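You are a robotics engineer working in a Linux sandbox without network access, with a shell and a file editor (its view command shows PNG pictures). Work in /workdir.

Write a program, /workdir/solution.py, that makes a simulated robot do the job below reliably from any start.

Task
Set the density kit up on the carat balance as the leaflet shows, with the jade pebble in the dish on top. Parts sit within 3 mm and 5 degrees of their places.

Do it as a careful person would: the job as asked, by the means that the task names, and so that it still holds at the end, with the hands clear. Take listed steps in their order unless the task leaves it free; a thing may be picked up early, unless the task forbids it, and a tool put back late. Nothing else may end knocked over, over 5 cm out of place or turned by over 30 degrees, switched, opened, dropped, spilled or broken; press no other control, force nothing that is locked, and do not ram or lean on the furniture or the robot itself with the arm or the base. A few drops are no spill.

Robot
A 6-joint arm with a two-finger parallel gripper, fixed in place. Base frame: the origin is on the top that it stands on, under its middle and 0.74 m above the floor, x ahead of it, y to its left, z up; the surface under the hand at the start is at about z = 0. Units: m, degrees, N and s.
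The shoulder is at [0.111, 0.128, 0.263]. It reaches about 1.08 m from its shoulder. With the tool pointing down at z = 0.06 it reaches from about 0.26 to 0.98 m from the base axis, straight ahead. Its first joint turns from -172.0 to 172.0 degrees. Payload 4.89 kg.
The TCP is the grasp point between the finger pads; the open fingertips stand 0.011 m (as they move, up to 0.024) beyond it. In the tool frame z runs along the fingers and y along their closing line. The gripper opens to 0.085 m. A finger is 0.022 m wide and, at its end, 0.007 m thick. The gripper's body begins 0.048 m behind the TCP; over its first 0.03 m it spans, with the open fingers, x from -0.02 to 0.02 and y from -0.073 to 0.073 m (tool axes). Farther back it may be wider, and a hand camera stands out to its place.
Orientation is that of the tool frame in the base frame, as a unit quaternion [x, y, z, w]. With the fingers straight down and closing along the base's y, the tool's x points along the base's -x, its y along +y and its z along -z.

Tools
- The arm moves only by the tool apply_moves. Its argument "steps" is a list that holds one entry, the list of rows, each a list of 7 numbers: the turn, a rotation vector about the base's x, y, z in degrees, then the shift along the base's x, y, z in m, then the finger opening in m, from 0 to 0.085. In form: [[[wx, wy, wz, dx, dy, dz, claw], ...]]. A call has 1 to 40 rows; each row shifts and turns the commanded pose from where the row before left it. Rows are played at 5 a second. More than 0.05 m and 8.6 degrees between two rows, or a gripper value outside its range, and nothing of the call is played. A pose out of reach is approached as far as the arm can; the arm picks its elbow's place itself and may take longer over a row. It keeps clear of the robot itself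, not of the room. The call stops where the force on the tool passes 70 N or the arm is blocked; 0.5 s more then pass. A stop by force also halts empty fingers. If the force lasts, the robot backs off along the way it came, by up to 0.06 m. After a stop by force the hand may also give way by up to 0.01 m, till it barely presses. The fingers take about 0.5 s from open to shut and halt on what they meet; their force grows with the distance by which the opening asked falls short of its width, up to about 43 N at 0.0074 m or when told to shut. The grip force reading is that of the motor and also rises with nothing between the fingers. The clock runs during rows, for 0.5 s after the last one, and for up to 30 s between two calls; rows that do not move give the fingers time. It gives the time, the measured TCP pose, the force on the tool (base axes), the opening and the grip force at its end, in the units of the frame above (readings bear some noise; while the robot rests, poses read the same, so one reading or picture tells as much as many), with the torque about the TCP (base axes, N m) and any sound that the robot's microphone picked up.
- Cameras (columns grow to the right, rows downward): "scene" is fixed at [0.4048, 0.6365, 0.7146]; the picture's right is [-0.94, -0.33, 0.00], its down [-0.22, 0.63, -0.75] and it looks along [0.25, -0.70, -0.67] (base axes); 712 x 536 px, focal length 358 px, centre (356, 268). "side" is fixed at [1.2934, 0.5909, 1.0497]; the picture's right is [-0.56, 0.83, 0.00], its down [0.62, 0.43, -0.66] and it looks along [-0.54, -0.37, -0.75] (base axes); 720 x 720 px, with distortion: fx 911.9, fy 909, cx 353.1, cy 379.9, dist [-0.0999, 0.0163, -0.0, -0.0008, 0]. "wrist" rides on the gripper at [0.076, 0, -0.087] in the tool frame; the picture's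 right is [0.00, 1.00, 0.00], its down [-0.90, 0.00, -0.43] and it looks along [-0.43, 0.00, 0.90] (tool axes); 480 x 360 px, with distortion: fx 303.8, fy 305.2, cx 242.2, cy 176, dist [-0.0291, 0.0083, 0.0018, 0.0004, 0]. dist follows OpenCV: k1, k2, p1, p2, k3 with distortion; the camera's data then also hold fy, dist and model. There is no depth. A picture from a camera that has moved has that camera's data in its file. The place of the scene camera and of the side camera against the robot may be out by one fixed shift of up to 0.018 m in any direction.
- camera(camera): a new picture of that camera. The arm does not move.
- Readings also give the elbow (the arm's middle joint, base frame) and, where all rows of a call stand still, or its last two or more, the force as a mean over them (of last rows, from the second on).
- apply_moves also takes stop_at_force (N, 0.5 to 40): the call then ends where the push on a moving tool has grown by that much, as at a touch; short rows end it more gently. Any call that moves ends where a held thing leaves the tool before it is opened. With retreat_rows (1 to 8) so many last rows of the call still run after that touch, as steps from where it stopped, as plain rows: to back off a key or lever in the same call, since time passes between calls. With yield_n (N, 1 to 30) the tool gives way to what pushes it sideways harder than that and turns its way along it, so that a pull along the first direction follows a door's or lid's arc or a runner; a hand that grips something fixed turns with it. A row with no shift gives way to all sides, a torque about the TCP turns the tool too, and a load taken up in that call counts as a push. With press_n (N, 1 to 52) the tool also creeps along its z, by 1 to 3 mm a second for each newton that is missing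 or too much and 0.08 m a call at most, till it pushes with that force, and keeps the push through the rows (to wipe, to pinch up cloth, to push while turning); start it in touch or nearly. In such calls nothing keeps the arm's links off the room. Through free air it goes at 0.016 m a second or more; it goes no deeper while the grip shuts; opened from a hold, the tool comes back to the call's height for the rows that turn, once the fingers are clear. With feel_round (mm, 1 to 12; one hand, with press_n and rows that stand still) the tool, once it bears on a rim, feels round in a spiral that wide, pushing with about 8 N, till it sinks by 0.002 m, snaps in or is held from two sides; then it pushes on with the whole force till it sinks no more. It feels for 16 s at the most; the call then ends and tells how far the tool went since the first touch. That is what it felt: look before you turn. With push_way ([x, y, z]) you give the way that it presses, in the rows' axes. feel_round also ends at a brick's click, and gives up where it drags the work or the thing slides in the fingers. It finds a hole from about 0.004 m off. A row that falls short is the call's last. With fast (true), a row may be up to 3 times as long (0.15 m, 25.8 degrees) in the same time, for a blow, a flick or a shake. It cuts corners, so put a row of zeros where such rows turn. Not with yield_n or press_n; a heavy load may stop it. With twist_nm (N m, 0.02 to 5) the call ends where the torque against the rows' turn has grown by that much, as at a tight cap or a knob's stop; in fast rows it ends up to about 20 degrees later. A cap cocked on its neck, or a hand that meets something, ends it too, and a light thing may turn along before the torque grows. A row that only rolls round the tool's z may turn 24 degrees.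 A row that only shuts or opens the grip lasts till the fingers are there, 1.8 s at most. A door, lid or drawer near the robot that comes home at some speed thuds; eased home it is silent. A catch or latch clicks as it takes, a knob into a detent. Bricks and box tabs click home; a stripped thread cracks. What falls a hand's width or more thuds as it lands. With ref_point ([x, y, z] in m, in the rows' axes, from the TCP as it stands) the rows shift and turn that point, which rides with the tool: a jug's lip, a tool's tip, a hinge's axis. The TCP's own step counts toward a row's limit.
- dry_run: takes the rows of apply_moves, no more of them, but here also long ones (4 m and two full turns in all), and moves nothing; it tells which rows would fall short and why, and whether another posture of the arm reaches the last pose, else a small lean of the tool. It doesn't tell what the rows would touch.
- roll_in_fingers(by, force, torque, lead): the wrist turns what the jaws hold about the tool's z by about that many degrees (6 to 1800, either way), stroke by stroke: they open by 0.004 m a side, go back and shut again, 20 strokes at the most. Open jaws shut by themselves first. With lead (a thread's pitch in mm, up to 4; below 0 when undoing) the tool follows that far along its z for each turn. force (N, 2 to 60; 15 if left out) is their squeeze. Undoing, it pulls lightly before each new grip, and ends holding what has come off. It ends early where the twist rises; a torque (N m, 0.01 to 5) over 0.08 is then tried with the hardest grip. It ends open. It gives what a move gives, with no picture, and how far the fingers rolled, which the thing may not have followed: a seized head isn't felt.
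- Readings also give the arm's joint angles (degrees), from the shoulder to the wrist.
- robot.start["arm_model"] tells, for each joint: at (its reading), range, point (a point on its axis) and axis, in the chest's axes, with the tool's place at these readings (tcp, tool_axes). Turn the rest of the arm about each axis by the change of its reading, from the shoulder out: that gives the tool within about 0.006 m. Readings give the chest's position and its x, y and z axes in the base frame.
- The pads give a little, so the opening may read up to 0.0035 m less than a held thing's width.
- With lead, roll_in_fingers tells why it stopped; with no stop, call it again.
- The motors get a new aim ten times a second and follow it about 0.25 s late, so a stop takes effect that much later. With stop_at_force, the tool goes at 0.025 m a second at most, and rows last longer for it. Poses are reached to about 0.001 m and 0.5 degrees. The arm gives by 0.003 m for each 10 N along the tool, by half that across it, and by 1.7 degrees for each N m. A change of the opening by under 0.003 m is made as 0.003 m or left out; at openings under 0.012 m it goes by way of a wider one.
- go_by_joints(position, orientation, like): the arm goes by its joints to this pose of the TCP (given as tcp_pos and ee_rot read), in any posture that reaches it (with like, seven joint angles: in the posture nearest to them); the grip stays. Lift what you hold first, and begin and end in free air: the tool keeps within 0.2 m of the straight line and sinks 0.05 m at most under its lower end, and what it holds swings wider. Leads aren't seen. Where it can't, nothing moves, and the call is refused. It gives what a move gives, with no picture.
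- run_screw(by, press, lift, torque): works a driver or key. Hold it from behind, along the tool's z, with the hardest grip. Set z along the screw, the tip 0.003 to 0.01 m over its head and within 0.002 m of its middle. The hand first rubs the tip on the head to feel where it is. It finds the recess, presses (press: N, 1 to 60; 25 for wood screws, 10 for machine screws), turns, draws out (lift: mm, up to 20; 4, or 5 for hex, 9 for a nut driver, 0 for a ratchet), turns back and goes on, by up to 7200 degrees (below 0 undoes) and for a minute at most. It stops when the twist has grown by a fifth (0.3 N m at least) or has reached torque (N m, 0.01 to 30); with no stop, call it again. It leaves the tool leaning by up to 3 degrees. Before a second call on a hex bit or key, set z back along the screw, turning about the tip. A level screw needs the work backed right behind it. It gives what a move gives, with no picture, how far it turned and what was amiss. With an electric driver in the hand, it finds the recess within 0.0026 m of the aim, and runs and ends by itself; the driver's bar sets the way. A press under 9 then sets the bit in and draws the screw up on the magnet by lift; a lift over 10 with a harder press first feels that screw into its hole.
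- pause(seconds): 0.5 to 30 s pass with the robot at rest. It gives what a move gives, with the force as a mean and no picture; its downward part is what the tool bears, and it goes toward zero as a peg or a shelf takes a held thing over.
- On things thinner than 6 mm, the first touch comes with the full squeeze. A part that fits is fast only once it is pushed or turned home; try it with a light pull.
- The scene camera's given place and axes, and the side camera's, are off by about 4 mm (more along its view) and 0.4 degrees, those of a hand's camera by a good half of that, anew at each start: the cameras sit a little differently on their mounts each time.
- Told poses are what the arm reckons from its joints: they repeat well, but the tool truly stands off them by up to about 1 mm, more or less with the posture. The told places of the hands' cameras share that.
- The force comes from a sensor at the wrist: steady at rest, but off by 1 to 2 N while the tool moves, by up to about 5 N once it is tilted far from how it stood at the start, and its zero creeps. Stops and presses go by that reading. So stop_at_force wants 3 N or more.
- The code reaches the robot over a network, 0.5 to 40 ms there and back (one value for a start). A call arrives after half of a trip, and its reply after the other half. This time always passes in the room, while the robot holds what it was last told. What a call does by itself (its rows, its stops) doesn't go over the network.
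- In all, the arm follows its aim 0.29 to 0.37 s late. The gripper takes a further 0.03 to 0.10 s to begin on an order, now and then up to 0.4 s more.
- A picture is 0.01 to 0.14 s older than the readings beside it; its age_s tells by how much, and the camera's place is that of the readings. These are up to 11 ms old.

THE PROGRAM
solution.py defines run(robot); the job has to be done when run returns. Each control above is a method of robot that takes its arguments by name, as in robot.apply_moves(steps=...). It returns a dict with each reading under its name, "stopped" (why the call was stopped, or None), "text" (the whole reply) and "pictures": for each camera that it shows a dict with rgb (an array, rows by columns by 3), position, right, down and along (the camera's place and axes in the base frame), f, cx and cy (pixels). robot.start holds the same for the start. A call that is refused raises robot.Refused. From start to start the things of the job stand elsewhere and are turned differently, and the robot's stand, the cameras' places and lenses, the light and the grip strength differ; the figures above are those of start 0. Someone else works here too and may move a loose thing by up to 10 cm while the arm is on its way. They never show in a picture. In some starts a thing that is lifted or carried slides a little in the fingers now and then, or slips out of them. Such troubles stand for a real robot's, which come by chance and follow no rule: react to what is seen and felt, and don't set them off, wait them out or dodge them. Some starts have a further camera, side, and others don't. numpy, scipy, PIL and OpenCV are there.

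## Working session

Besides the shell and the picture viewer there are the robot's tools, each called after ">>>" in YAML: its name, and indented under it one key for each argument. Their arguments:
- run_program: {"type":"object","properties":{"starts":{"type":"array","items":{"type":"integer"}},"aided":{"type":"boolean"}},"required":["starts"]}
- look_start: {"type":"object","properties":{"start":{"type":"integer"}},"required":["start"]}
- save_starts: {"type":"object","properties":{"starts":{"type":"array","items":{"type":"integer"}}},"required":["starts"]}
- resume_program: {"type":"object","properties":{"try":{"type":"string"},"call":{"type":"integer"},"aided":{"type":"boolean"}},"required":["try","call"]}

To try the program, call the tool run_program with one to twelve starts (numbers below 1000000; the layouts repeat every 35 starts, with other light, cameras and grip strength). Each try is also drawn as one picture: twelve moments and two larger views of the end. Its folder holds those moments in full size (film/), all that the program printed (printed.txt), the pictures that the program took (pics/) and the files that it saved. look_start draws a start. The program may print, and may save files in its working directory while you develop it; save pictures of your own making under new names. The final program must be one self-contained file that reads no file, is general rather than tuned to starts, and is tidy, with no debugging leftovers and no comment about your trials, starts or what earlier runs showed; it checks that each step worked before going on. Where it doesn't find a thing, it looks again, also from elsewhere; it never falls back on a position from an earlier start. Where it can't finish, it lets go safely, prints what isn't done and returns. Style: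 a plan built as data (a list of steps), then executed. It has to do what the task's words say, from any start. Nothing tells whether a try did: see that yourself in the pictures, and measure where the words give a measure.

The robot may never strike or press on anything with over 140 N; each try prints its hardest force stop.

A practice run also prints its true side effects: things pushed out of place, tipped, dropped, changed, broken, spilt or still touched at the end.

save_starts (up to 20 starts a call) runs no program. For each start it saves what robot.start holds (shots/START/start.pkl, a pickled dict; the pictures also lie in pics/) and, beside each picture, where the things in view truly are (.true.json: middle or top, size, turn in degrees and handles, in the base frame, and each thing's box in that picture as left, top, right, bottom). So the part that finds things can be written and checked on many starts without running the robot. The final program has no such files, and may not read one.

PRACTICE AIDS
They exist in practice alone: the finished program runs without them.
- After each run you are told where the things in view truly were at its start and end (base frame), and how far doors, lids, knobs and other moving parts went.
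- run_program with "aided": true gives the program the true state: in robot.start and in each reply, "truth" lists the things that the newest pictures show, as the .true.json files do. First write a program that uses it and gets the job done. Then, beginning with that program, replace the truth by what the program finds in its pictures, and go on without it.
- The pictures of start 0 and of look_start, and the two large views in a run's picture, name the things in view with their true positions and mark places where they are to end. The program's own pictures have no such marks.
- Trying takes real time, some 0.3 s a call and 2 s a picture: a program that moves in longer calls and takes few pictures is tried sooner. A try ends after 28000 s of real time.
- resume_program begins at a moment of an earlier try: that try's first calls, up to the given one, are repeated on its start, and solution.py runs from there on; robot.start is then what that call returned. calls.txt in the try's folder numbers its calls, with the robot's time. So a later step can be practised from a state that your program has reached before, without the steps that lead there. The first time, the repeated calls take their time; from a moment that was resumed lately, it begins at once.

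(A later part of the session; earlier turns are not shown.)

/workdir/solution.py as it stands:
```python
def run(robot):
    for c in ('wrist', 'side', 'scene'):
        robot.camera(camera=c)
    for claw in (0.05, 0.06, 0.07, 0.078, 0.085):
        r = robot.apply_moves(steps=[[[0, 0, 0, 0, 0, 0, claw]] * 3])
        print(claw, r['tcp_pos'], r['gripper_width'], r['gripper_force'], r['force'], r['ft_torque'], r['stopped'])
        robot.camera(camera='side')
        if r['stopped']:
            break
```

```bash
cd /workdir && wc -l src/*.py && cat build.sh && ls runs | tail -30
```

```text
   187 src/a_geom.py
    72 src/b_shape.py
   132 src/b_things.py
   175 src/c_arm.py
   239 src/d_vision.py
   201 src/e_search.py
   170 src/f_rig.py
    89 src/g_plan.py
   180 src/h_find.py
   157 src/i_pick.py
   326 src/j_job.py
    25 src/x_arm.py
    60 src/x_collect.py
    45 src/x_debug.py
    24 src/x_dish.py
    18 src/x_drop.py
     5 src/x_peb.py
    16 src/x_resume.py
    28 src/x_survey.py
  2149 total
#!/bin/bash
cd /workdir/src && cat [a-w]_*.py "$@" > ../solution.py
014_start2
015_start13
015_start14
015_start17
015_start30
016_start14
017_start13
018_start14
019_start13
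020_start14
021_start38
021_start40
021_start44
021_start46
021_start47
021_start52
021_start54
021_start59
021_start62
021_start63
021_start65
021_start69
024_start104
024_start109
024_start111
024_start113
024_start115
024_start120
025_start115
026_start115
```

```bash
cd /workdir && cat src/a_geom.py src/b_shape.py src/b_things.py
```

```text
"""Sets the density kit up on the carat balance, as its leaflet shows.

Every part is found by fitting the edges of a small 3D model to pictures of the
hand camera. Grips and paths are picked against the same models, and each part
is measured in the fingers before it is seated and on the balance afterwards.
"""
import collections
import contextlib
import copy
import dataclasses
import functools
import heapq
import itertools
from dataclasses import dataclass

import cv2
import numpy as np
from scipy import ndimage
from scipy.spatial.transform import Rotation

PI = np.pi
DEG = PI / 180
MM = 0.001
UP = np.array([0.0, 0.0, 1.0])


class Trouble(Exception):
    """A step did not work out and may be tried again; the message says what was seen or felt."""


class Unable(Exception):
    """The job can't be finished."""


# ---------------------------------------------------------------- poses

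def pose(position=(0, 0, 0), turn=(0, 0, 0)):
    """A 4x4 pose from a position and a rotation vector."""
    T = np.eye(4)
    T[:3, :3] = cv2.Rodrigues(np.array(turn, float))[0]
    T[:3, 3] = position
    return T


def flat(x=0.0, y=0.0, z=0.0, yaw=0.0):
    return pose((x, y, z), (0, 0, yaw))


def inverse(T):
    out = np.eye(4)
    out[:3, :3] = T[:3, :3].T
    out[:3, 3] = -T[:3, :3].T @ T[:3, 3]
    return out


def carry(T, points):
    return np.asarray(points, float) @ T[:3, :3].T + T[:3, 3]


def shifted(T, shift):
    out = T.copy()
    out[:3, 3] += shift
    return out


def rotvec(R):
    return Rotation.from_matrix(R[:3, :3]).as_rotvec()


def yaw_of(T):
    return np.arctan2(T[1, 0], T[0, 0])


def tilt_of(T):
    return np.arccos(np.clip(T[2, 2], -1, 1))


def wrap(angle):
    return (angle + PI) % (2 * PI) - PI


def unit(v):
    return v / np.maximum(np.linalg.norm(v, axis=-1, keepdims=True), 1e-12)


def advanced(T, shift, turn):
    """The pose shifted, and turned about its own origin."""
    out = pose(turn=turn) @ T
    out[:3, 3] = T[:3, 3] + shift
    return out


def between(A, B, share):
    return advanced(A, share * (B - A)[:3, 3], share * rotvec(B[:3, :3] @ A[:3, :3].T))


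TOOL_DOWN = np.diag([-1.0, 1.0, -1.0, 1.0])


def tool_pose(position, yaw, pitch=0.0, roll=0.0):
    """The tool pointing down, turned by yaw; a pitch below 0 swings the fingers away from the camera."""
    return flat(*position, yaw) @ pose(turn=(0, pitch, 0)) @ pose(turn=(roll, 0, 0)) @ TOOL_DOWN


# ---------------------------------------------------------------- shapes

def box(x, y, z, frame=np.eye(4)):
    """A solid box from its three ranges: (pose, half sizes, is round)."""
    spans = np.array([x, y, z], float)
    return frame @ pose(spans.mean(1)), np.abs(spans[:, 1] - spans[:, 0]) / 2, False


def rod(x, y, z, radius):
    """A solid upright cylinder."""
    return pose((x, y, np.mean(z))), np.array([radius, radius, abs(z[1] - z[0]) / 2]), True


def span(half, middle=0.0):
    return middle - half, middle + half


class Solids:
    """Boxes and cylinders packed for distance and line-of-sight tests."""

    def __init__(self, solids):
        self.count = len(solids)
        self.axes = np.array([s[0][:3, :3] for s in solids]).reshape(-1, 3, 3)
        self.centre = np.array([s[0][:3, 3] for s in solids]).reshape(-1, 3)
        self.half = np.array([s[1] for s in solids]).reshape(-1, 3)
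        self.round = np.array([s[2] for s in solids], bool)

    def _local(self, points):
        every = points @ self.axes.transpose(1, 0, 2).reshape(3, -1)
        return every.reshape(len(points), -1, 3) - np.einsum('kij,ki->kj', self.axes, self.centre)

    def distance(self, points):
        if not self.count:
            return np.full(len(points), 1.0)
        local = self._local(points)
        q = np.abs(local) - self.half
        q[:, self.round, 0] = np.hypot(local[:, self.round, 0], local[:, self.round, 1]) - self.half[self.round, 0]
        q[:, self.round, 1] = -1.0
        outside = np.maximum(q, 0)
        return (np.sqrt(np.einsum('nki,nki->nk', outside, outside)) + np.minimum(q.max(2), 0)).min(1)

    def hide(self, eye, points, shrink=0.3 * MM):
        """Which points have a solid between them and the eye."""
        if not self.count or not len(points):
            return np.zeros(len(points), bool)
        start = self._local(eye[None])
        way = self._local(points) - start
        way[np.abs(way) < 1e-9] = 1e-9
        half = self.half - shrink
        one, two = (-half - start) / way, (half - start) / way
        enter, leave = np.minimum(one, two).max(2), np.maximum(one, two).min(2)
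        a = (way[..., :2] ** 2).sum(2)
        b = (way[..., :2] * start[..., :2]).sum(2)
        root = b * b - a * ((start[..., :2] ** 2).sum(2) - half[:, 0] ** 2)
        reach = np.sqrt(np.maximum(root, 0))
        enter = np.where(self.round, np.maximum(enter, (-b - reach) / a), enter)
        leave = np.where(self.round, np.minimum(leave, (-b + reach) / a), leave)
        return ((enter < leave) & (enter < 1) & (leave > 0)).any(1)


def placed(solids, T):
    return [(T @ S, half, is_round) for S, half, is_round in solids]


def balls_in(solids):
    """Balls (x, y, z, radius) that fill the solids."""
    balls = []
    for S, half, is_round in solids:
        radius = min(half.min(), 0.01)
        step = max(1.3 * radius, 0.008)
        ticks = [np.linspace(radius - h, h - radius, 1 + int(np.ceil(2 * (h - radius) / step))) for h in half]
        if is_round:
            rim = half[0] - radius
            turns = np.linspace(0, 2 * PI, max(1, int(np.ceil(2 * PI * rim / step))), endpoint=False)
            grid = [(rim * np.cos(a), rim * np.sin(a), z) for a in turns for z in ticks[2]]
        else:
            grid = list(itertools.product(*ticks))
        balls.append(np.c_[carry(S, grid), np.full(len(grid), radius)])
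    return np.vstack(balls)


def moved_balls(balls, T):
    return np.c_[carry(T, balls[:, :3]), balls[:, 3]]


def stroke(start, end, step=0.003):
    """Points and tangents along a straight edge."""
    start, end = np.array(start, float), np.array(end, float)
    count = max(1, round(np.linalg.norm(end - start) / step + 0.01))
    shares = (np.arange(count)[:, None] + 0.5) / count
    return np.c_[start + shares * (end - start), np.tile(unit(end - start), (count, 1))]


def loop(corners, step=0.003):
    return np.vstack([stroke(a, b, step) for a, b in zip(corners, corners[1:] + corners[:1])])


def oblong(x, y, z, step=0.003):
    return loop([(x[0], y[0], z), (x[1], y[0], z), (x[1], y[1], z), (x[0], y[1], z)], step)


def uprights(x, y, z, step=0.003):
    return np.vstack([stroke((a, b, z[0]), (a, b, z[1]), step) for a in x for b in y])


def ring(x, y, z, radius, count=48):
    a = (np.arange(count) + 0.5) * 2 * PI / count
    return np.c_[x + radius * np.cos(a), y + radius * np.sin(a), z + 0 * a, -np.sin(a), np.cos(a), 0 * a]


def tube(x, y, z, radius, count=4):
    """Rows (x, y, z, radius) along an upright round wall, whose outline depends on the eye."""
    shares = (np.arange(count) + 0.5) / count
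    radius = np.broadcast_to(radius, 2)
    return np.c_[np.tile((x, y), (count, 1)), np.interp(shares, (0, 1), z), np.interp(shares, (0, 1), radius)]


class Shape:
    """A thing in its own frame: solids to keep clear of, and the edges that a camera sees of it.

    marks are the edges to search for from afar, undersides the further ones when it is upside down.
    period is the turn after which it looks the same, 0 if round; colour is the hue that it shows at the points skin.
    topples are the turns that lay it down on the table, tips those from which it rocks upright by itself.
    """

    def __init__(self, solids, edges, marks, tubes=(), opaque=None, period=PI, colour=None, skin=(),
                 undersides=(), topples=(), tips=()):
        self.solids, self.period = solids, period
        self.marks, self.all_marks = np.vstack(marks), np.vstack([*marks, *undersides])
        self.blockers = solids if opaque is None else opaque
        self.opaque, self.body = Solids(self.blockers), Solids(solids)
        self.balls = balls_in(solids)
        self.edges = np.vstack(edges)
        self.tubes = np.vstack([np.zeros((0, 4)), *tubes])
        self.colour, self.skin = colour, np.reshape(skin, (-1, 3))
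        self.middle = (self.balls[:, :3].min(0) + self.balls[:, :3].max(0)) / 2
        self.lies = [np.eye(4)] + [self.laid(pose(turn=np.multiply(turn, DEG))) for turn in topples]
        self.tips = [self.laid(pose(turn=np.multiply(turn, DEG))) for turn in tips]

    def laid(self, T):
        """The pose, turned as T is, in which the thing touches the table with its middle over the origin."""
        return shifted(T, -np.r_[carry(T, self.middle)[:2], carry(T, self.edges[:, :3])[:, 2].min()])

    def gap(self, balls):
        """The least distance from these balls, given in the thing's frame."""
        return (self.body.distance(balls[:, :3]) - balls[:, 3]).min()

    def outline(self, eye):
        """Edge points and their tangents, for an eye in the thing's frame."""
        axis, radius = self.tubes[:, :3], self.tubes[:, 3:]
        toward = (eye - axis) * (1, 1, 0)
        ratio = np.minimum(radius / np.maximum(np.linalg.norm(toward, axis=1, keepdims=True), 1e-6), 1)
        toward = unit(toward)
        sides = [axis + radius * (ratio * toward + s * np.sqrt(1 - ratio ** 2) * np.cross(UP, toward)) for s in (1, -1)]
        return np.vstack([self.edges[:, :3], *sides]), np.vstack([self.edges[:, 3:], np.tile(UP, (2 * len(axis), 1))])


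PLATE_TOP, PAN_TOP, POST_TOP, DECK_TOP, BAR_UNDER, BAR_TOP, DISH_FLOOR = 0.062, 0.066, 0.13, 0.0305, 0.088, 0.098, 0.013
PEBBLE_RADII = np.array([0.0135, 0.011])
TABLE_MIDDLE, TABLE_HALF = np.array([0, -0.085]), np.array([0.7, 0.35])
SIDES = (1, -1)


def balance_shape():
    """Origin under the pan's middle; x runs along the pan's two pins and y toward the display."""
    def panel(x, shares, step):
        y, z = np.interp(shares, (0, 1), (0.0962, 0.1491)), np.interp(shares, (0, 1), (0.058, 0.0296))
        return loop([(-x, y[0], z[0]), (x, y[0], z[0]), (x, y[1], z[1]), (-x, y[1], z[1])], step)

    slope = pose((0, 0.09, PLATE_TOP), (-28.2 * DEG, 0, 0))
    solids = [box(span(0.092), span(0.09), (0, PLATE_TOP)), box(span(0.092), (0.09, 0.155), (0, 0.027)),
              box(span(0.092), (0, 0.073), (-0.028, -0.0005), slope), rod(0, 0, (PLATE_TOP, PAN_TOP), 0.026)]
    solids += [rod(s * 0.016, 0, (PAN_TOP, 0.079), 0.004) for s in SIDES]
    edges = [ring(0, 0, PAN_TOP, 0.0258), oblong(span(0.0847), span(0.0818), PLATE_TOP, 0.008),
             panel(0.084, (0, 1), 0.008), panel(0.047, (0.12, 0.564), 0.008)]
    edges += [ring(s * 0.016, 0, 0.079, 0.0028, 12) for s in SIDES]
    marks = [panel(0.084, (0, 1), 0.012), panel(0.047, (0.12, 0.564), 0.012),
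             loop([(-0.091, 0.09, 0.058), (-0.091, -0.089, 0.058), (0.091, -0.089, 0.058), (0.091, 0.09, 0.058)], 0.02)[:27]]
    walls = []
    for y in (0.047, -0.047):
        edges += [oblong(span(a), span(b, y), z) for a, b in ((0.0339, 0.008), (0.0296, 0.0035)) for z in (PLATE_TOP, 0.068)]
        marks += [oblong(span(0.033), span(0.007, y), 0.065, 0.008)]
        walls += [box(span(0.0339), (y + s * 0.0035, y + s * 0.008), (PLATE_TOP, 0.068)) for s in SIDES]
        walls += [box((s * 0.0296, s * 0.0339), span(0.008, y), (PLATE_TOP, 0.068)) for s in SIDES]
    tubes = [tube(s * 0.016, 0, (PAN_TOP, 0.078), 0.004) for s in SIDES]
    return Shape(solids, edges, marks, tubes, solids + walls, 2 * PI)


def frame_shape():
    """A bar along x with two holes, and at each end a post with a pin on top."""
    x, y = span(0.0578), span(0.013)
    solids = [box(x, y, (0, 0.01))]
    edges = [oblong(x, y, 0.01), oblong(x, y, 0)]
    marks = [oblong(x, y, 0.01, 0.006)]
    for s in SIDES:
        x, y = span(0.0039, s * 0.0538), span(0.0067)
        solids += [box(x, y, (0.01, POST_TOP)), rod(s * 0.0538, 0, (POST_TOP, 0.144), 0.003)]
        edges += [uprights(x, y, (0.01, POST_TOP), 0.005), oblong(x, y, POST_TOP, 0.002), ring(s * 0.016, 0, 0.01, 0.0043, 16)]
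        marks += [uprights((s * 0.0538,), span(0.004), (0.02, 0.14), 0.012)]
    tubes = [tube(s * 0.0538, 0, (POST_TOP, 0.142), 0.0029, 5) for s in SIDES]
    return Shape(solids, edges, marks, tubes, topples=[(93, 0, 0), (0, 90, 0)])


def bridge_shape():
    """A deck along y on two thin legs, with a ring on top."""
    x, y = span(0.0288), span(0.0497)
    solids = [box(x, y, (0.0223, DECK_TOP))] + [box(x, (s * 0.0443, s * 0.0497), (0, 0.024)) for s in SIDES]
    edges = [oblong(x, y, DECK_TOP)] + [ring(0, 0, z, r) for z, r in (
        (0.0303, 0.0261), (0.034, 0.0261), (0.0351, 0.0272), (0.0351, 0.029), (DECK_TOP, 0.029))]
    for s in SIDES:
        leg = (s * 0.0443, s * 0.0497)
        edges += [uprights(x, leg, (0, 0.0223)), oblong(x, leg, 0), stroke((s * x[1], -0.044, 0.0223), (s * x[1], 0.044, 0.0223))]
    wall = [box((0.0264, 0.0288), span(0.0036), (0.029, 0.034), flat(yaw=a)) for a in np.arange(24) * PI / 12]
    marks = [oblong(x, y, DECK_TOP, 0.006), ring(0, 0, 0.033, 0.0275, 24)]
    feet = [oblong(x, (s * 0.0443, s * 0.0497), 0, 0.006) for s in SIDES] + [uprights(x, span(0.047), (0, 0.024), 0.006)]
    skin = [(a, b, 0.028) for a in (-0.018, 0.018) for b in (-0.038, 0, 0.038)]
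    return Shape(solids + [rod(0, 0, (DECK_TOP, 0.036), 0.029)], edges, marks, opaque=solids + wall,
                 colour=(-0.085, 0.15), skin=skin, undersides=feet, topples=[(180, 0, 0), (90, 0, 0), (0, 90, 0)])


def cup_shape():
    edges = [ring(0, 0, 0.0695, 0.0259, 64), ring(0, 0, 0.0003, 0.0248)]
    marks = [ring(0, 0, 0.0695, 0.0255, 40), ring(0, 0, 0, 0.0248, 40)]
    return Shape([rod(0, 0, (0, 0.07), 0.026)], edges, marks, [tube(0, 0, (0, 0.0695), (0.0248, 0.0254), 20)],
                 [rod(0, 0, (0, 0.02), 0.0248)], 0, undersides=[uprights(span(0.0254), (0,), (0, 0.07), 0.002)],
                 topples=[(89.5, 0, 0)])


def hanger_shape():
    """A bar along x with a pin on top, and below it a basket on two wires."""
    x, y = span(0.0616), span(0.009)
    opaque = [box(x, y, (BAR_UNDER + 0.0003, BAR_TOP)), rod(0, 0, (BAR_TOP, 0.106), 0.003), rod(0, 0, (0.0003, 0.0083), 0.0153)]
    wires = [box(span(half), span(0.0015), z) for half, z in (
        (0.016, (0, 0.033)), (0.012, (0.033, 0.039)), (0.008, (0.039, 0.046)), (0.003, (0.046, BAR_UNDER)))]
    edges = [oblong(x, y, BAR_UNDER + 0.0003), oblong(x, y, BAR_TOP - 0.0002), uprights(x, y, (BAR_UNDER, BAR_TOP), 0.002),
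             ring(0, 0, 0.0083, 0.016, 32), ring(0, 0, 0.0003, 0.0153, 32), ring(0, 0, 0.0083, 0.0139, 32)]
    tubes = [tube(0, 0, (BAR_TOP, 0.105), 0.003), tube(0, 0, (0.002, 0.0083), 0.016, 3)]
    for s in SIDES:
        edges += [ring(s * 0.0538, 0, BAR_TOP - 0.0002, 0.0035, 16)]
        edges += [stroke((s * 0.0021 + off, 0, 0.0504), (s * 0.0152 + off, 0, 0.0297), 0.005) for off in span(0.001)]
        tubes += [tube(s * 0.0021, 0, (0.052, BAR_UNDER), 0.0008, 5), tube(s * 0.0152, 0, (0.009, 0.028), 0.0008)]
    marks = [oblong(x, y, z, 0.012) for z in (BAR_UNDER, BAR_TOP)] + [ring(0, 0, 0.004, 0.016, 16)]
    marks += [stroke((0, 0, 0.05), (0, 0, BAR_UNDER), 0.005), uprights(span(0.015), (0,), (0.01, 0.032), 0.005)]
    return Shape(opaque + wires, edges, marks, tubes, opaque, colour=(0.25, -0.075),
                 skin=[(a * s, 0, 0.093) for a in (0.015, 0.03, 0.043) for s in SIDES], topples=[(94.5, 0, 0), (0, 62, 0)])


def dish_shape():
    """A shallow tray on a boss with a socket."""
    boss = rod(0, 0, (0, 0.0091), 0.013)
    solids = [rod(0, 0, (DISH_FLOOR, 0.0213), 0.023), rod(0, 0, (0.009, DISH_FLOOR), 0.017), boss]
    opaque = [boss, rod(0, 0, (0.0091, 0.0128), 0.0165), rod(0, 0, (0.0118, 0.0128), 0.0205)]
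    opaque += [box((0.0205, 0.0227), span(0.0029), (0.0132, 0.0213), flat(yaw=a)) for a in np.arange(24) * PI / 12]
    edges = [ring(0, 0, z, r, count) for z, r, count in (
        (0.0212, 0.0229, 64), (0.0212, 0.0209, 32), (0.0131, 0.0229, 32), (0.0132, 0.0198, 16),
        (0, 0.013, 32), (0.0092, 0.013, 24), (0, 0.0044, 12))]
    tubes = [tube(0, 0, (0.0131, 0.0213), 0.0229), tube(0, 0, (0, 0.009), 0.013)]
    return Shape(solids, edges, [ring(0, 0, 0.02, 0.022, 40)], tubes, opaque, 0,
                 undersides=[ring(0, 0, 0, 0.013, 30), ring(0, 0, 0.013, 0.0229, 40)],
                 topples=[(180, 0, 0), (53, 0, 0)], tips=[(75, 0, 0)])


def pebble_shape():
    outline = [ring(0, 0, 0.008, 0.011, 16)]
    return Shape([rod(0, 0, (0, 0.017), 0.012)], outline, outline, period=0, colour=(-0.12, -0.095), skin=[(0, 0, 0.009)])


def rest_shape():
    x, y = span(0.0594), span(0.0345)
    solids = [box(x, y, (0, 0.012))] + [box(span(0.005, s * 0.04), span(0.016), (0.012, 0.111)) for s in SIDES]
    edges = [oblong(x, y, 0.012, 0.005)] + [uprights(span(0.0046, s * 0.04), span(0.0156), (0.012, 0.11), 0.012) for s in SIDES]
    return Shape(solids, edges, edges, colour=(0.1, -0.1), skin=[(a, b, 0.008) for a in (-0.05, 0, 0.05) for b in span(0.025)])


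def leaflet_shape():
    """Origin in the middle of the card's foot; the card leans back toward -y."""
    lean = pose((0, 0, 0.003), (30.2 * DEG, 0, 0))
    corners = carry(lean, [(-0.2105, 0, 0), (0.2105, 0, 0), (0.2105, 0, 0.303), (-0.2105, 0, 0.303)])
    card = box(span(0.2105), (-0.004, -0.0005), (0, 0.303), lean)
    solids = [card, box(span(0.2105), (-0.03, -0.0005), (0.02, 0.303), lean), box(span(0.2105), (-0.195, -0.06), (0, 0.1))]
    return Shape(solids, [loop(list(corners), 0.01)], [loop(list(corners), 0.02)], opaque=[card], period=2 * PI)


BALANCE, LEAFLET, REST = 'balance', 'leaflet', 'hanger rest'
FRAME, BRIDGE, CUP, HANGER, DISH, PEBBLE = 'frame', 'bridge', 'cup', 'hanger', 'dish', 'pebble'
SHAPES = {BALANCE: balance_shape(), LEAFLET: leaflet_shape(), REST: rest_shape(), FRAME: frame_shape(),
          BRIDGE: bridge_shape(), CUP: cup_shape(), HANGER: hanger_shape(), DISH: dish_shape(), PEBBLE: pebble_shape()}
```

```bash
cd /workdir && cat src/c_arm.py src/d_vision.py
```

```text
# ---------------------------------------------------------------- the arm and the hand

OPEN = 0.085
STAND = [box((-0.13, 0.151), (-0.217, 0.135), (0.068, 0.098)), rod(0, 0, (0, 0.07), 0.115),
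         rod(-0.079, -0.172, (0.1, 1.5), 0.03), rod(0.06, 0, (0.1, 0.34), 0.07)]
OPEN_HAND = np.array([(0.083, 0, -0.102, 0.03), (-0.04, 0, -0.105, 0.025), (0, 0, -0.15, 0.042)]
                     + [(0, s * 0.055, z, 0.024) for s in SIDES for z in (-0.01, -0.05, -0.09)])


def fingertip(opening):
    """How far the fingertips stand beyond the TCP at this opening."""
    return np.sqrt(0.057 ** 2 - (opening / 2 - 0.005) ** 2) - 0.0322


@functools.lru_cache(maxsize=64)
def hand_balls(opening):
    """Balls (x, y, z, radius) that cover the fingers, the gripper and its camera, in the tool frame."""
    half, tip = opening / 2, fingertip(opening)
    knuckle = np.array([half + 0.007, tip - 0.043])
    elbow = np.array([half + 0.024, tip - 0.05])
    crank = np.array([np.interp(opening, [0, 0.02, 0.058, OPEN], [0.054, 0.058, 0.065, 0.067]),
                      np.interp(opening, [0, 0.02, 0.058, OPEN], [-0.066, -0.072, -0.083, -0.092])])
    side = [(x, half + 0.0035, tip - back, 0.0035) for x in (-0.008, 0, 0.008) for back in (0.003, 0.009)]
    side += [(x, half + 0.007, tip - back, 0.007) for x in (-0.005, 0.005) for back in (0.014, 0.024, 0.034)]
    for share in np.linspace(0, 1, 6):
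        side += [(x, *(knuckle + share * ((0.0127, -0.083) - knuckle)), 0.008) for x in (-0.012, 0, 0.012)]
    for share in np.linspace(0, 1, 5):
        side += [(x, *(elbow + share * (crank - elbow)), 0.008) for x in (-0.008, 0.008)]
    side += [(0, 0.01, -0.069, 0.021), (0, 0.023, -0.087, 0.022), (0.012, 0.01, -0.095, 0.022),
             (-0.012, 0.01, -0.095, 0.022)]
    side += [(-0.048, 0.009, z, 0.012) for z in (-0.093, -0.105, -0.118)]
    middle = [(0, 0, z, 0.041) for z in np.arange(-0.125, -0.25, -0.024)]
    middle += [(0.083, 0, -0.102, 0.027), (0.05, 0, -0.125, 0.014), (-0.042, 0, -0.185, 0.01)]
    return np.array(side + [(x, -y, z, r) for x, y, z, r in side] + middle)


def least_gap(Ts, balls, links):
    """At each tool pose, the least gap between these tool balls and that pose's balls on the arm."""
    centres = np.einsum('nij,bj->nbi', Ts[:, :3, :3], balls[:, :3]) + Ts[:, None, :3, 3]
    apart = np.linalg.norm(centres[:, :, None] - links[:, None, :, :3], axis=3)
    return (apart - balls[:, 3:] - links[:, None, :, 3]).min((1, 2))


class Arm:
    """Closed-form kinematics of the six-joint arm, elbow up, with sizes from the robot's own model."""

    def __init__(self, start):
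        model = start['arm_model']
        point = np.array(model['point']) + start['chest position']
        axis = np.array(model['axis'])
        self.hub = point[0]
        self.limits = np.array(model['range'])[[0, 1, 3, 4, 5, 6]] * DEG
        self.limits += np.array([4, 4, 0, 6, 0, 6])[:, None] * DEG * (1, -1)
        self.limits[2] = 12 * DEG, self.limits[2, 1] - 4 * DEG
        self.limits[4] = 25 * DEG, 142 * DEG
        self.offset = (point[5] - self.hub) @ axis[1]
        self.upper = np.linalg.norm(np.cross(point[3] - point[1], axis[1]))
        self.fore = np.linalg.norm(np.cross(point[4] - point[3], axis[1]))
        self.neck = (point[5] - point[6]) @ axis[5]
        self.tool = (np.array(model['tcp']) + start['chest position'] - point[5]) @ axis[6]

    def wrist(self, T):
        return T[..., :3, 3] - self.tool * T[..., :3, 2]

    def solve(self, Ts):
        """For a stack of tool poses: joint angles, whether each is in range, and balls along the links and the shoulder.

        In range also means that the open hand stays well away from the forearm.
        """
        x, z = Ts[:, :3, 0], Ts[:, :3, 2]
        wrist = self.wrist(Ts) - self.hub
        radius = np.hypot(wrist[:, 0], wrist[:, 1])
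        swing = wrap(np.arctan2(wrist[:, 1], wrist[:, 0]) - np.arcsin(np.clip(self.offset / radius, -1, 1)))
        ahead = np.c_[np.cos(swing), np.sin(swing), 0 * swing]
        left = np.cross(UP, ahead)
        back = unit(np.cross(left, z))
        neck = wrist + self.neck * back
        out, up = (neck * ahead).sum(1), neck[:, 2]
        cosine = (out ** 2 + up ** 2 - self.upper ** 2 - self.fore ** 2) / (2 * self.upper * self.fore)
        bend = np.arccos(np.clip(cosine, -1, 1))
        lean = np.arctan2(out, up) - np.arctan2(self.fore * np.sin(bend), self.upper + self.fore * np.cos(bend))
        pitch = np.arctan2(back[:, 2], -(back * ahead).sum(1))
        roll = np.arctan2((np.cross(back, x) * z).sum(1), (back * x).sum(1))
        joints = np.c_[swing, lean, bend, lean + bend - pitch, np.arccos(np.clip((left * z).sum(1), -1, 1)), roll]
        fine = ((joints > self.limits[:, 0]) & (joints < self.limits[:, 1])).all(1) & (radius > self.offset + 0.03)
        elbow = self.upper * (np.sin(lean)[:, None] * ahead + np.cos(lean)[:, None] * UP)
        hinge = neck - self.offset * left
        links = [(elbow + s * (hinge - elbow), 0.05) for s in np.linspace(0, 1, 9)]
        links += [(hinge + s * left, 0.048) for s in (-0.02, 0.04, 0.09, 0.13)]
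        links += [(neck + s * back, 0.046) for s in (0.02, -0.035, -0.07)] + [(wrist - 0.02 * z, 0.046)]
        links += [(s * elbow + self.offset * left, 0.065) for s in (0.4, 0.6, 0.8, 1.0)]
        balls = np.stack([np.c_[p + self.hub, np.full(len(Ts), r)] for p, r in links], 1)
        fine &= least_gap(Ts, OPEN_HAND, balls[:, :10]) > 0.03
        shoulder = np.stack([np.c_[s * elbow + self.offset * left + self.hub, np.full(len(Ts), 0.075)]
                             for s in (0, 0.15, 0.3, 0.45, 0.6)], 1)
        return joints, fine, balls, shoulder

    def clearance(self, Ts, balls, solids):
        """The least gap at each tool pose between the arm with these tool balls and the solids; -1 out of reach."""
        Ts = np.asarray(Ts)
        _, fine, links, shoulder = self.solve(Ts)
        gaps = np.full(len(Ts), -1.0)
        for part in np.array_split(np.flatnonzero(fine), 1 + len(Ts) // 40):
            if not len(part):
                continue
            tool = np.einsum('nij,bj->nbi', Ts[part, :3, :3], balls[:, :3]) + Ts[part, None, :3, 3]
            centres = np.concatenate([tool, links[part, :, :3]], 1)
            radii = np.r_[balls[:, 3], links[0, :, 3] + 0.005]
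            gap = (solids.distance(centres.reshape(-1, 3)).reshape(len(part), -1) - radii).min(1)
            gaps[part] = np.minimum(gap, least_gap(Ts[part], balls, np.hstack([shoulder[part], links[part, 5:9]])))
        return gaps

    def _polar(self, T):
        """A tool pose as the wrist's radius, bearing and height, the tool's heading, and its lean."""
        wrist = self.wrist(T) - self.hub
        joints = self.solve(T[None])[0][0]
        axis = np.cross(-UP, T[:3, 2])
        lean = unit(axis) * np.arccos(np.clip(-T[2, 2], -1, 1))
        heading = yaw_of(pose(turn=-lean) @ T @ TOOL_DOWN)
        heading = joints[0] - joints[5] + wrap(heading - joints[0] + joints[5])
        bearing = joints[0] + wrap(np.arctan2(wrist[1], wrist[0]) - joints[0])
        return np.r_[np.hypot(*wrist[:2]), bearing, wrist[2], heading, flat(yaw=-heading)[:3, :3] @ lean]

    def _from_polar(self, state):
        radius, bearing, height, heading = state[:4]
        T = flat(yaw=heading) @ pose(turn=state[4:]) @ TOOL_DOWN
        T[:3, 3] = self.hub + (radius * np.cos(bearing), radius * np.sin(bearing), height) + self.tool * T[:3, 2]
        return T

    def drawn_in(self, T, radius, rise):
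        """The tool pose higher up and, on the same bearing, no farther out than this radius."""
        state = self._polar(T)
        state[0], state[2] = min(state[0], radius), state[2] + rise
        return self._from_polar(state)

    def route(self, A, B, height, inner=0.0):
        """Poses from A up to the wrist height given, round the base, and down to B."""
        a, b = self._polar(A), self._polar(B)
        corners = [a]
        for end in (a, b):
            corner = end.copy()
            corner[2] = max(end[2], height - self.hub[2])
            longest = np.sqrt(max((self.upper + self.fore - 0.02) ** 2 - (corner[2] + 0.03) ** 2, 0.01)) + self.neck
            if corner[2] > end[2]:
                corner[0] = min(max(end[0], inner), longest)
            corners.append(corner)
        corners.append(b)
        path = [A]
        for one, two in zip(corners, corners[1:]):
            change = np.abs(two - one)
            count = int(np.ceil(max((change[0] + change[2] + change[1] * max(one[0], two[0])) / 0.02,
                                    (change[3] + change[4:].sum()) / (6 * DEG))))
            path += [self._from_polar(one + (two - one) * (i + 1) / count) for i in range(count)]
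        return path


def line(A, B, step=0.008, turn=4 * DEG):
    """Poses along the straight way from A to B, both included."""
    shift, swing = B[:3, 3] - A[:3, 3], rotvec(B[:3, :3] @ A[:3, :3].T)
    count = int(np.ceil(max(np.linalg.norm(shift) / step, np.linalg.norm(swing) / turn, 1)))
    return [advanced(A, shift * i / count, swing * i / count) for i in range(count + 1)]


def timed(path, speed):
    """The path resampled to one pose a row, easing in and out; speed is in metres a row."""
    steps = [max(np.linalg.norm(B[:3, 3] - A[:3, 3]) / speed,
                 np.linalg.norm(rotvec(B[:3, :3] @ A[:3, :3].T)) / (8 * DEG), 1e-6) for A, B in zip(path, path[1:])]
    along = np.r_[0, np.cumsum(steps)]
    count = int(np.ceil(along[-1])) + 3
    pace = np.minimum(np.minimum(np.arange(count) + 1, count - np.arange(count)), 3.0)
    index = np.interp(along[-1] * np.cumsum(pace) / pace.sum(), along, np.arange(len(path)))
    whole = np.minimum(index.astype(int), len(path) - 2)
    return [between(path[i], path[i + 1], at - i) for i, at in zip(whole, index)]


# ---------------------------------------------------------------- seeing

_SIN, _COS = np.sin(25.5 * DEG), np.cos(25.5 * DEG)
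MOUNT = np.array([[0, -_COS, -_SIN, 0.0757], [1, 0, 0, 0], [0, -_SIN, _COS, -0.087], [0, 0, 0, 1]])
RESTING = np.array([0.02, 0.02, 0.4 * MM, 0.1 * DEG, 0.1 * DEG, 0.3])
LOOSE = np.array([0.02, 0.02, 0.02, 0.15, 0.15, 0.3])


class View:
    """A picture with the pose of its camera. One of the hand camera rides on the tool pose by the mount."""

    def __init__(self, picture, tool=None, mount=None, opening=None):
        self.rgb = np.asarray(picture['rgb'])[..., :3]
        self.focal = np.array([picture['f'], picture.get('fy', picture['f'])], float)
        self.centre = np.array([picture['cx'], picture['cy']], float)
        self.dist = np.array(picture.get('dist', np.zeros(5)), float)
        self.size = np.array(self.rgb.shape[1::-1])
        self.light = cv2.GaussianBlur((self.rgb.astype(np.float32) / 255) ** 2.2, (0, 0), 0.7)
        self.tool, self.mount = (camera_pose(picture), np.eye(4)) if tool is None else (tool, mount)
        self.free = np.ones(self.rgb.shape[:2], np.uint8)
        if opening is not None:
            self._mask_fingers(opening)

    @property
    def camera(self):
        return self.tool @ self.mount

    @property
    def eye(self):
        return self.camera[:3, 3]

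    def _mask_fingers(self, opening):
        half, tip = opening / 2, fingertip(opening)
        blocks = [(span(0.0115), (half - 0.0005, half + 0.008), (tip - 0.04, tip + 0.0005)),
                  (span(0.009), (half, half + 0.0145), (tip - 0.04, tip - 0.005)),
                  (span(0.02), (half - 0.002, half + 0.032), (tip - 0.055, tip - 0.035)),
                  (span(0.016), (half + 0.005, half + 0.052), (tip - 0.08, tip - 0.055))]
        for (x, y, z), side in itertools.product(blocks, (1, -1)):
            corners = np.array(list(itertools.product(x, y, z))) * (1, side, 1)
            pixels = self.project(carry(self.tool, corners))[0]
            cv2.fillConvexPoly(self.free, cv2.convexHull(np.round(pixels).astype(np.int32)), 0)
        self.free = cv2.erode(self.free, np.ones((9, 9), np.uint8))

    def tint(self, colour):
        """Per pixel, from 0 to 1, how near its hue comes to this one: (red - green, blue - green) over the sum."""
        red, green, blue = np.moveaxis(cv2.GaussianBlur(self.rgb.astype(np.float32), (0, 0), 0.8), 2, 0)
        total = red + green + blue + 30
        off = ((red - green) / total - colour[0]) ** 2 + ((blue - green) / total - colour[1]) ** 2
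        return np.exp(-(off / (0.45 * np.hypot(*colour)) ** 2) ** 2).astype(np.float32)

    def cover(self, balls):
        """Masks what lies behind these balls."""
        rays = self.rays(np.stack(np.meshgrid(*(np.arange(0, n, 4) + 1.5 for n in self.size)), -1))
        toward = balls[:, :3] - self.eye
        clear = (rays @ toward.T < np.sqrt(np.maximum((toward ** 2).sum(1) - balls[:, 3] ** 2, 0))).all(1)
        clear = clear.reshape(-1, len(range(0, self.size[0], 4))).astype(np.uint8)
        self.free &= cv2.resize(clear, tuple(self.size.tolist()), interpolation=cv2.INTER_NEAREST)

    def project(self, points):
        """Pixels of the points, and the points in the camera's frame."""
        local = carry(inverse(self.camera), points)
        x, y = np.moveaxis(np.clip(local[..., :2] / np.maximum(local[..., 2:], 1e-3), -2, 2), -1, 0)
        k1, k2, p1, p2 = self.dist[:4]
        r = x * x + y * y
        grow = 1 + k1 * r + k2 * r * r
        bent = np.stack([x * grow + 2 * p1 * x * y + p2 * (r + 2 * x * x),
                         y * grow + p1 * (r + 2 * y * y) + 2 * p2 * x * y], -1)
        return bent * self.focal + self.centre, local

    def shows(self, pixels, local, border=4):
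        inside = ((pixels > border) & (pixels < self.size - 1 - border)).all(-1) & (local[..., 2] > 0.03)
        at = np.clip(np.round(pixels).astype(int), 0, self.size - 1)
        return inside & (self.free[at[..., 1], at[..., 0]] > 0)

    def rays(self, pixels):
        K = np.array([[self.focal[0], 0, self.centre[0]], [0, self.focal[1], self.centre[1]], [0, 0, 1]])
        plain = cv2.undistortPoints(np.asarray(pixels, float).reshape(-1, 1, 2), K, self.dist)[:, 0]
        return unit(np.c_[plain, np.ones(len(plain))]) @ self.camera[:3, :3].T

    def onto(self, pixels, height):
        """Where the pixels' rays meet the level plane at this height."""
        rays = self.rays(pixels)
        return self.eye + rays * ((height - self.eye[2]) / np.minimum(rays[:, 2], -1e-3))[:, None]


def camera_pose(picture):
    T = np.eye(4)
    T[:3, :3] = Rotation.from_matrix(np.array([picture['right'], picture['down'], picture['along']]).T).as_matrix()
    T[:3, 3] = picture['position']
    return T


def sample(image, pixels):
    pixels = pixels.astype(np.float32)
    return cv2.remap(image, pixels[..., 0], pixels[..., 1], cv2.INTER_LINEAR, borderMode=cv2.BORDER_REPLICATE)


def unhidden(shape, T, view, others):
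    """Which of the model's edge points lie in the picture with nothing in front of them."""
    eye = carry(inverse(T), view.eye)
    points = shape.outline(eye)[0]
    index = np.flatnonzero(view.shows(*view.project(carry(T, points))))
    index = index[~shape.opaque.hide(eye, points[index])]
    return index if others is None else index[~others.hide(view.eye, carry(T, points[index]), shrink=0)]


def project_edges(shape, T, view, index):
    """For these edge points, unless seen end-on: their place, pixel, place before the camera and image normal."""
    points, tangents = shape.outline(carry(inverse(T), view.eye))
    points, tangents = carry(T, points[index]), tangents[index] @ T[:3, :3].T
    pixels, local = view.project(points)
    along = view.project(points + MM * tangents)[0] - pixels
    keep = np.linalg.norm(along, axis=1) * local[:, 2] > 0.25 * MM * view.focal[0]
    return points[keep], pixels[keep], local[keep], unit(along[keep]) @ [[0, 1], [-1, 0]]


def nearest_edges(view, pixels, normals, reach):
    """For each pixel the offset along its normal to the likeliest picture edge, and that edge's strength.

    With a long reach, the shift that suits most pixels decides between edges that run side by side.
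    """
    steps = np.arange(-np.ceil(reach) - 1.5, np.ceil(reach) + 1.6, 0.5)
    across = pixels[:, None] + steps[None, :, None] * normals[:, None]
    along = (normals @ [[0, 1], [-1, 0]])[:, None]
    profile = sum(sample(view.light, across + side * along) for side in (-1.2, 0, 1.2)) / 3
    profile /= (profile.mean(1, keepdims=True) + 0.01) ** 0.7
    slope = np.linalg.norm(profile[:, 2:] - profile[:, :-2], axis=2)
    before, middle, after = slope[:, :-2], slope[:, 1:-1], slope[:, 2:]
    steps, rows = steps[2:-2], np.arange(len(pixels))
    strength = np.where((middle >= before) & (middle > after), middle ** 2 / (middle ** 2 + 0.035 ** 2), 0)
    worth, expected, width = strength * middle ** 0.25, np.zeros((len(pixels), 1)), 0.6 * reach
    if reach > 2:
        shifts = np.array([s for s in itertools.product(np.arange(-reach, reach + 1), repeat=2) if np.hypot(*s) <= reach])
        wide = ndimage.gaussian_filter1d(worth, 1.6, axis=1)
        votes = wide[rows[:, None], np.round((normals @ shifts.T - steps[0]) * 2).astype(int)].sum(0)
        expected = normals @ shifts[np.argmax(votes * (1 - 0.15 * (shifts ** 2).sum(1) / reach ** 2))][:, None]
        width = 0.8 + 0.2 * reach
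    best = np.argmax(worth * np.exp(-0.5 * ((steps - expected) / width) ** 2), 1)
    bend = np.minimum(before[rows, best] - 2 * middle[rows, best] + after[rows, best], -1e-9)
    nudge = np.clip(0.5 * (before[rows, best] - after[rows, best]) / bend, -0.5, 0.5)
    return steps[best] + 0.5 * nudge, strength[rows, best]


@dataclass
class Fit:
    pose: np.ndarray
    support: float
    seen: float
    tinted: float = 1.0

    @property
    def merit(self):
        """The share of the edges that the pictures bear out, held down where little is seen or the colour is wrong."""
        return (self.support * self.seen + 0.15) / (self.seen + 0.6) * min(1.0, self.tinted + 0.4)


def fit(shape, T, views, slack=RESTING, reaches=(6, 4, 3, 2, 1.5, 1.5), others=None, mount=None):
    """Moves the model from pose T onto the edges of the views.

    slack is how far each of the six freedoms (base axes) is expected to be off.
    With mount, that hand-camera mount is corrected in place along the way.
    """
    slack = np.r_[slack, [0.003] * 3 + [0.5 * DEG] * 3] if mount is not None else np.asarray(slack, float)
    moved = np.zeros(len(slack))
    for stage, reach in enumerate(reaches):
        if stage % 3 == 0:
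            shown = [unhidden(shape, T, view, others) for view in views]
        rows, offsets, strengths = [np.zeros((0, len(slack)))], [np.zeros(0)], [np.zeros(0)]
        for view, index in zip(views, shown):
            points, pixels, local, normals = project_edges(shape, T, view, index)
            if not len(points):
                continue
            offset, strength = nearest_edges(view, pixels, normals, reach)
            pull = normals * view.focal / local[:, 2:]
            pull = np.c_[pull, -(pull * local[:, :2]).sum(1) / local[:, 2]]
            push = pull @ view.camera[:3, :3].T
            row = [push, np.cross(points - T[:3, 3], push)]
            if mount is not None:
                row += [-pull, -np.cross(local, pull)]
            rows.append(np.hstack(row))
            offsets.append(offset)
            strengths.append(strength)
        J, offset, strength = np.vstack(rows), np.concatenate(offsets), np.concatenate(strengths)
        step = np.zeros(len(slack))
        for _ in range(4):
            weight = strength / (1 + ((offset - J @ step) / (0.4 * reach)) ** 2) ** 2
            H = (J.T * weight) @ J + np.diag(slack ** -2.0)
            step = np.linalg.solve(H, J.T @ (weight * offset) - moved / slack ** 2)
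        moved += step
        T = advanced(T, step[:3], step[3:6])
        if mount is not None:
            mount[:] = mount @ pose(step[6:9], step[9:])
    support = (strength * np.exp(-0.5 * (offset - J @ step) ** 2 / 0.8 ** 2)).sum() / max(len(offset), 1)
    return Fit(T, support, len(offset) / len(shape.edges), tinted(shape, T, views, others))


def tinted(shape, T, views, others):
    """The share of the model's skin that has its colour in the views."""
    if shape.colour is None:
        return 1.0
    points, values = carry(T, shape.skin), [0.3]
    for view in views:
        pixels, local = view.project(points)
        shown = view.shows(pixels, local) & ~(others is not None and others.hide(view.eye, points, shrink=0))
        if shown.any():
            values += list(sample(view.tint(shape.colour), pixels[None, shown])[0])
    return np.mean(values)


def fit_blob(shape, T, views, slack=RESTING, others=None):
    """Places a small rounded thing by the patches of its colour; its x axis comes to lie along its length."""
    middle = carry(T, shape.skin[0])
    normal, right = np.diag((0.001 / np.maximum(slack[:3], 0.001)) ** 2), np.zeros(3)
    spreads, matches = [], []
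    for view in views:
        pixel, local = view.project(middle[None])
        if not view.shows(pixel, local, border=12)[0] or (others is not None and others.hide(view.eye, middle[None])[0]):
            continue
        radius = shape.solids[0][1][0] * view.focal[0] / local[0, 2]
        mask = cv2.morphologyEx((view.tint(shape.colour) > 0.1).astype(np.uint8), cv2.MORPH_CLOSE, np.ones((3, 3)))
        outlines = [c for c in cv2.findContours(mask, cv2.RETR_EXTERNAL, cv2.CHAIN_APPROX_NONE)[0]
                    if 0.25 < cv2.contourArea(c) / (PI * radius ** 2) < 2 and np.linalg.norm(c.mean((0, 1)) - pixel) < 2 * radius]
        matches.append(bool(outlines))
        if outlines:
            hull = cv2.convexHull(np.vstack(outlines))[:, 0]
            moments = cv2.moments((view.onto(hull, middle[2])[:, :2] - middle[:2]).astype(np.float32) / MM)
            spot = middle + np.array([moments['m10'], moments['m01'], 0]) / moments['m00'] * MM
            ray = unit(spot - view.eye)
            across = np.eye(3) - np.outer(ray, ray)
            normal, right = normal + across, right + across @ (spot - middle)
            spread = np.array([[moments['mu20'], moments['mu11']], [moments['mu11'], moments['mu02']]]) / moments['m00']
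            spreads.append(spread * MM ** 2 - np.outer(ray[:2], ray[:2]) * (shape.skin[0, 2] / ray[2]) ** 2 / 4)
    if not spreads:
        return Fit(T, 0.0, len(matches))
    length = np.linalg.eigh(np.mean(spreads, 0))[1][:, 1]
    place = middle + np.linalg.solve(normal, right) - shape.skin[0]
    return Fit(flat(*place, np.arctan2(length[1], length[0])), np.mean(matches), len(matches) / 2)
```

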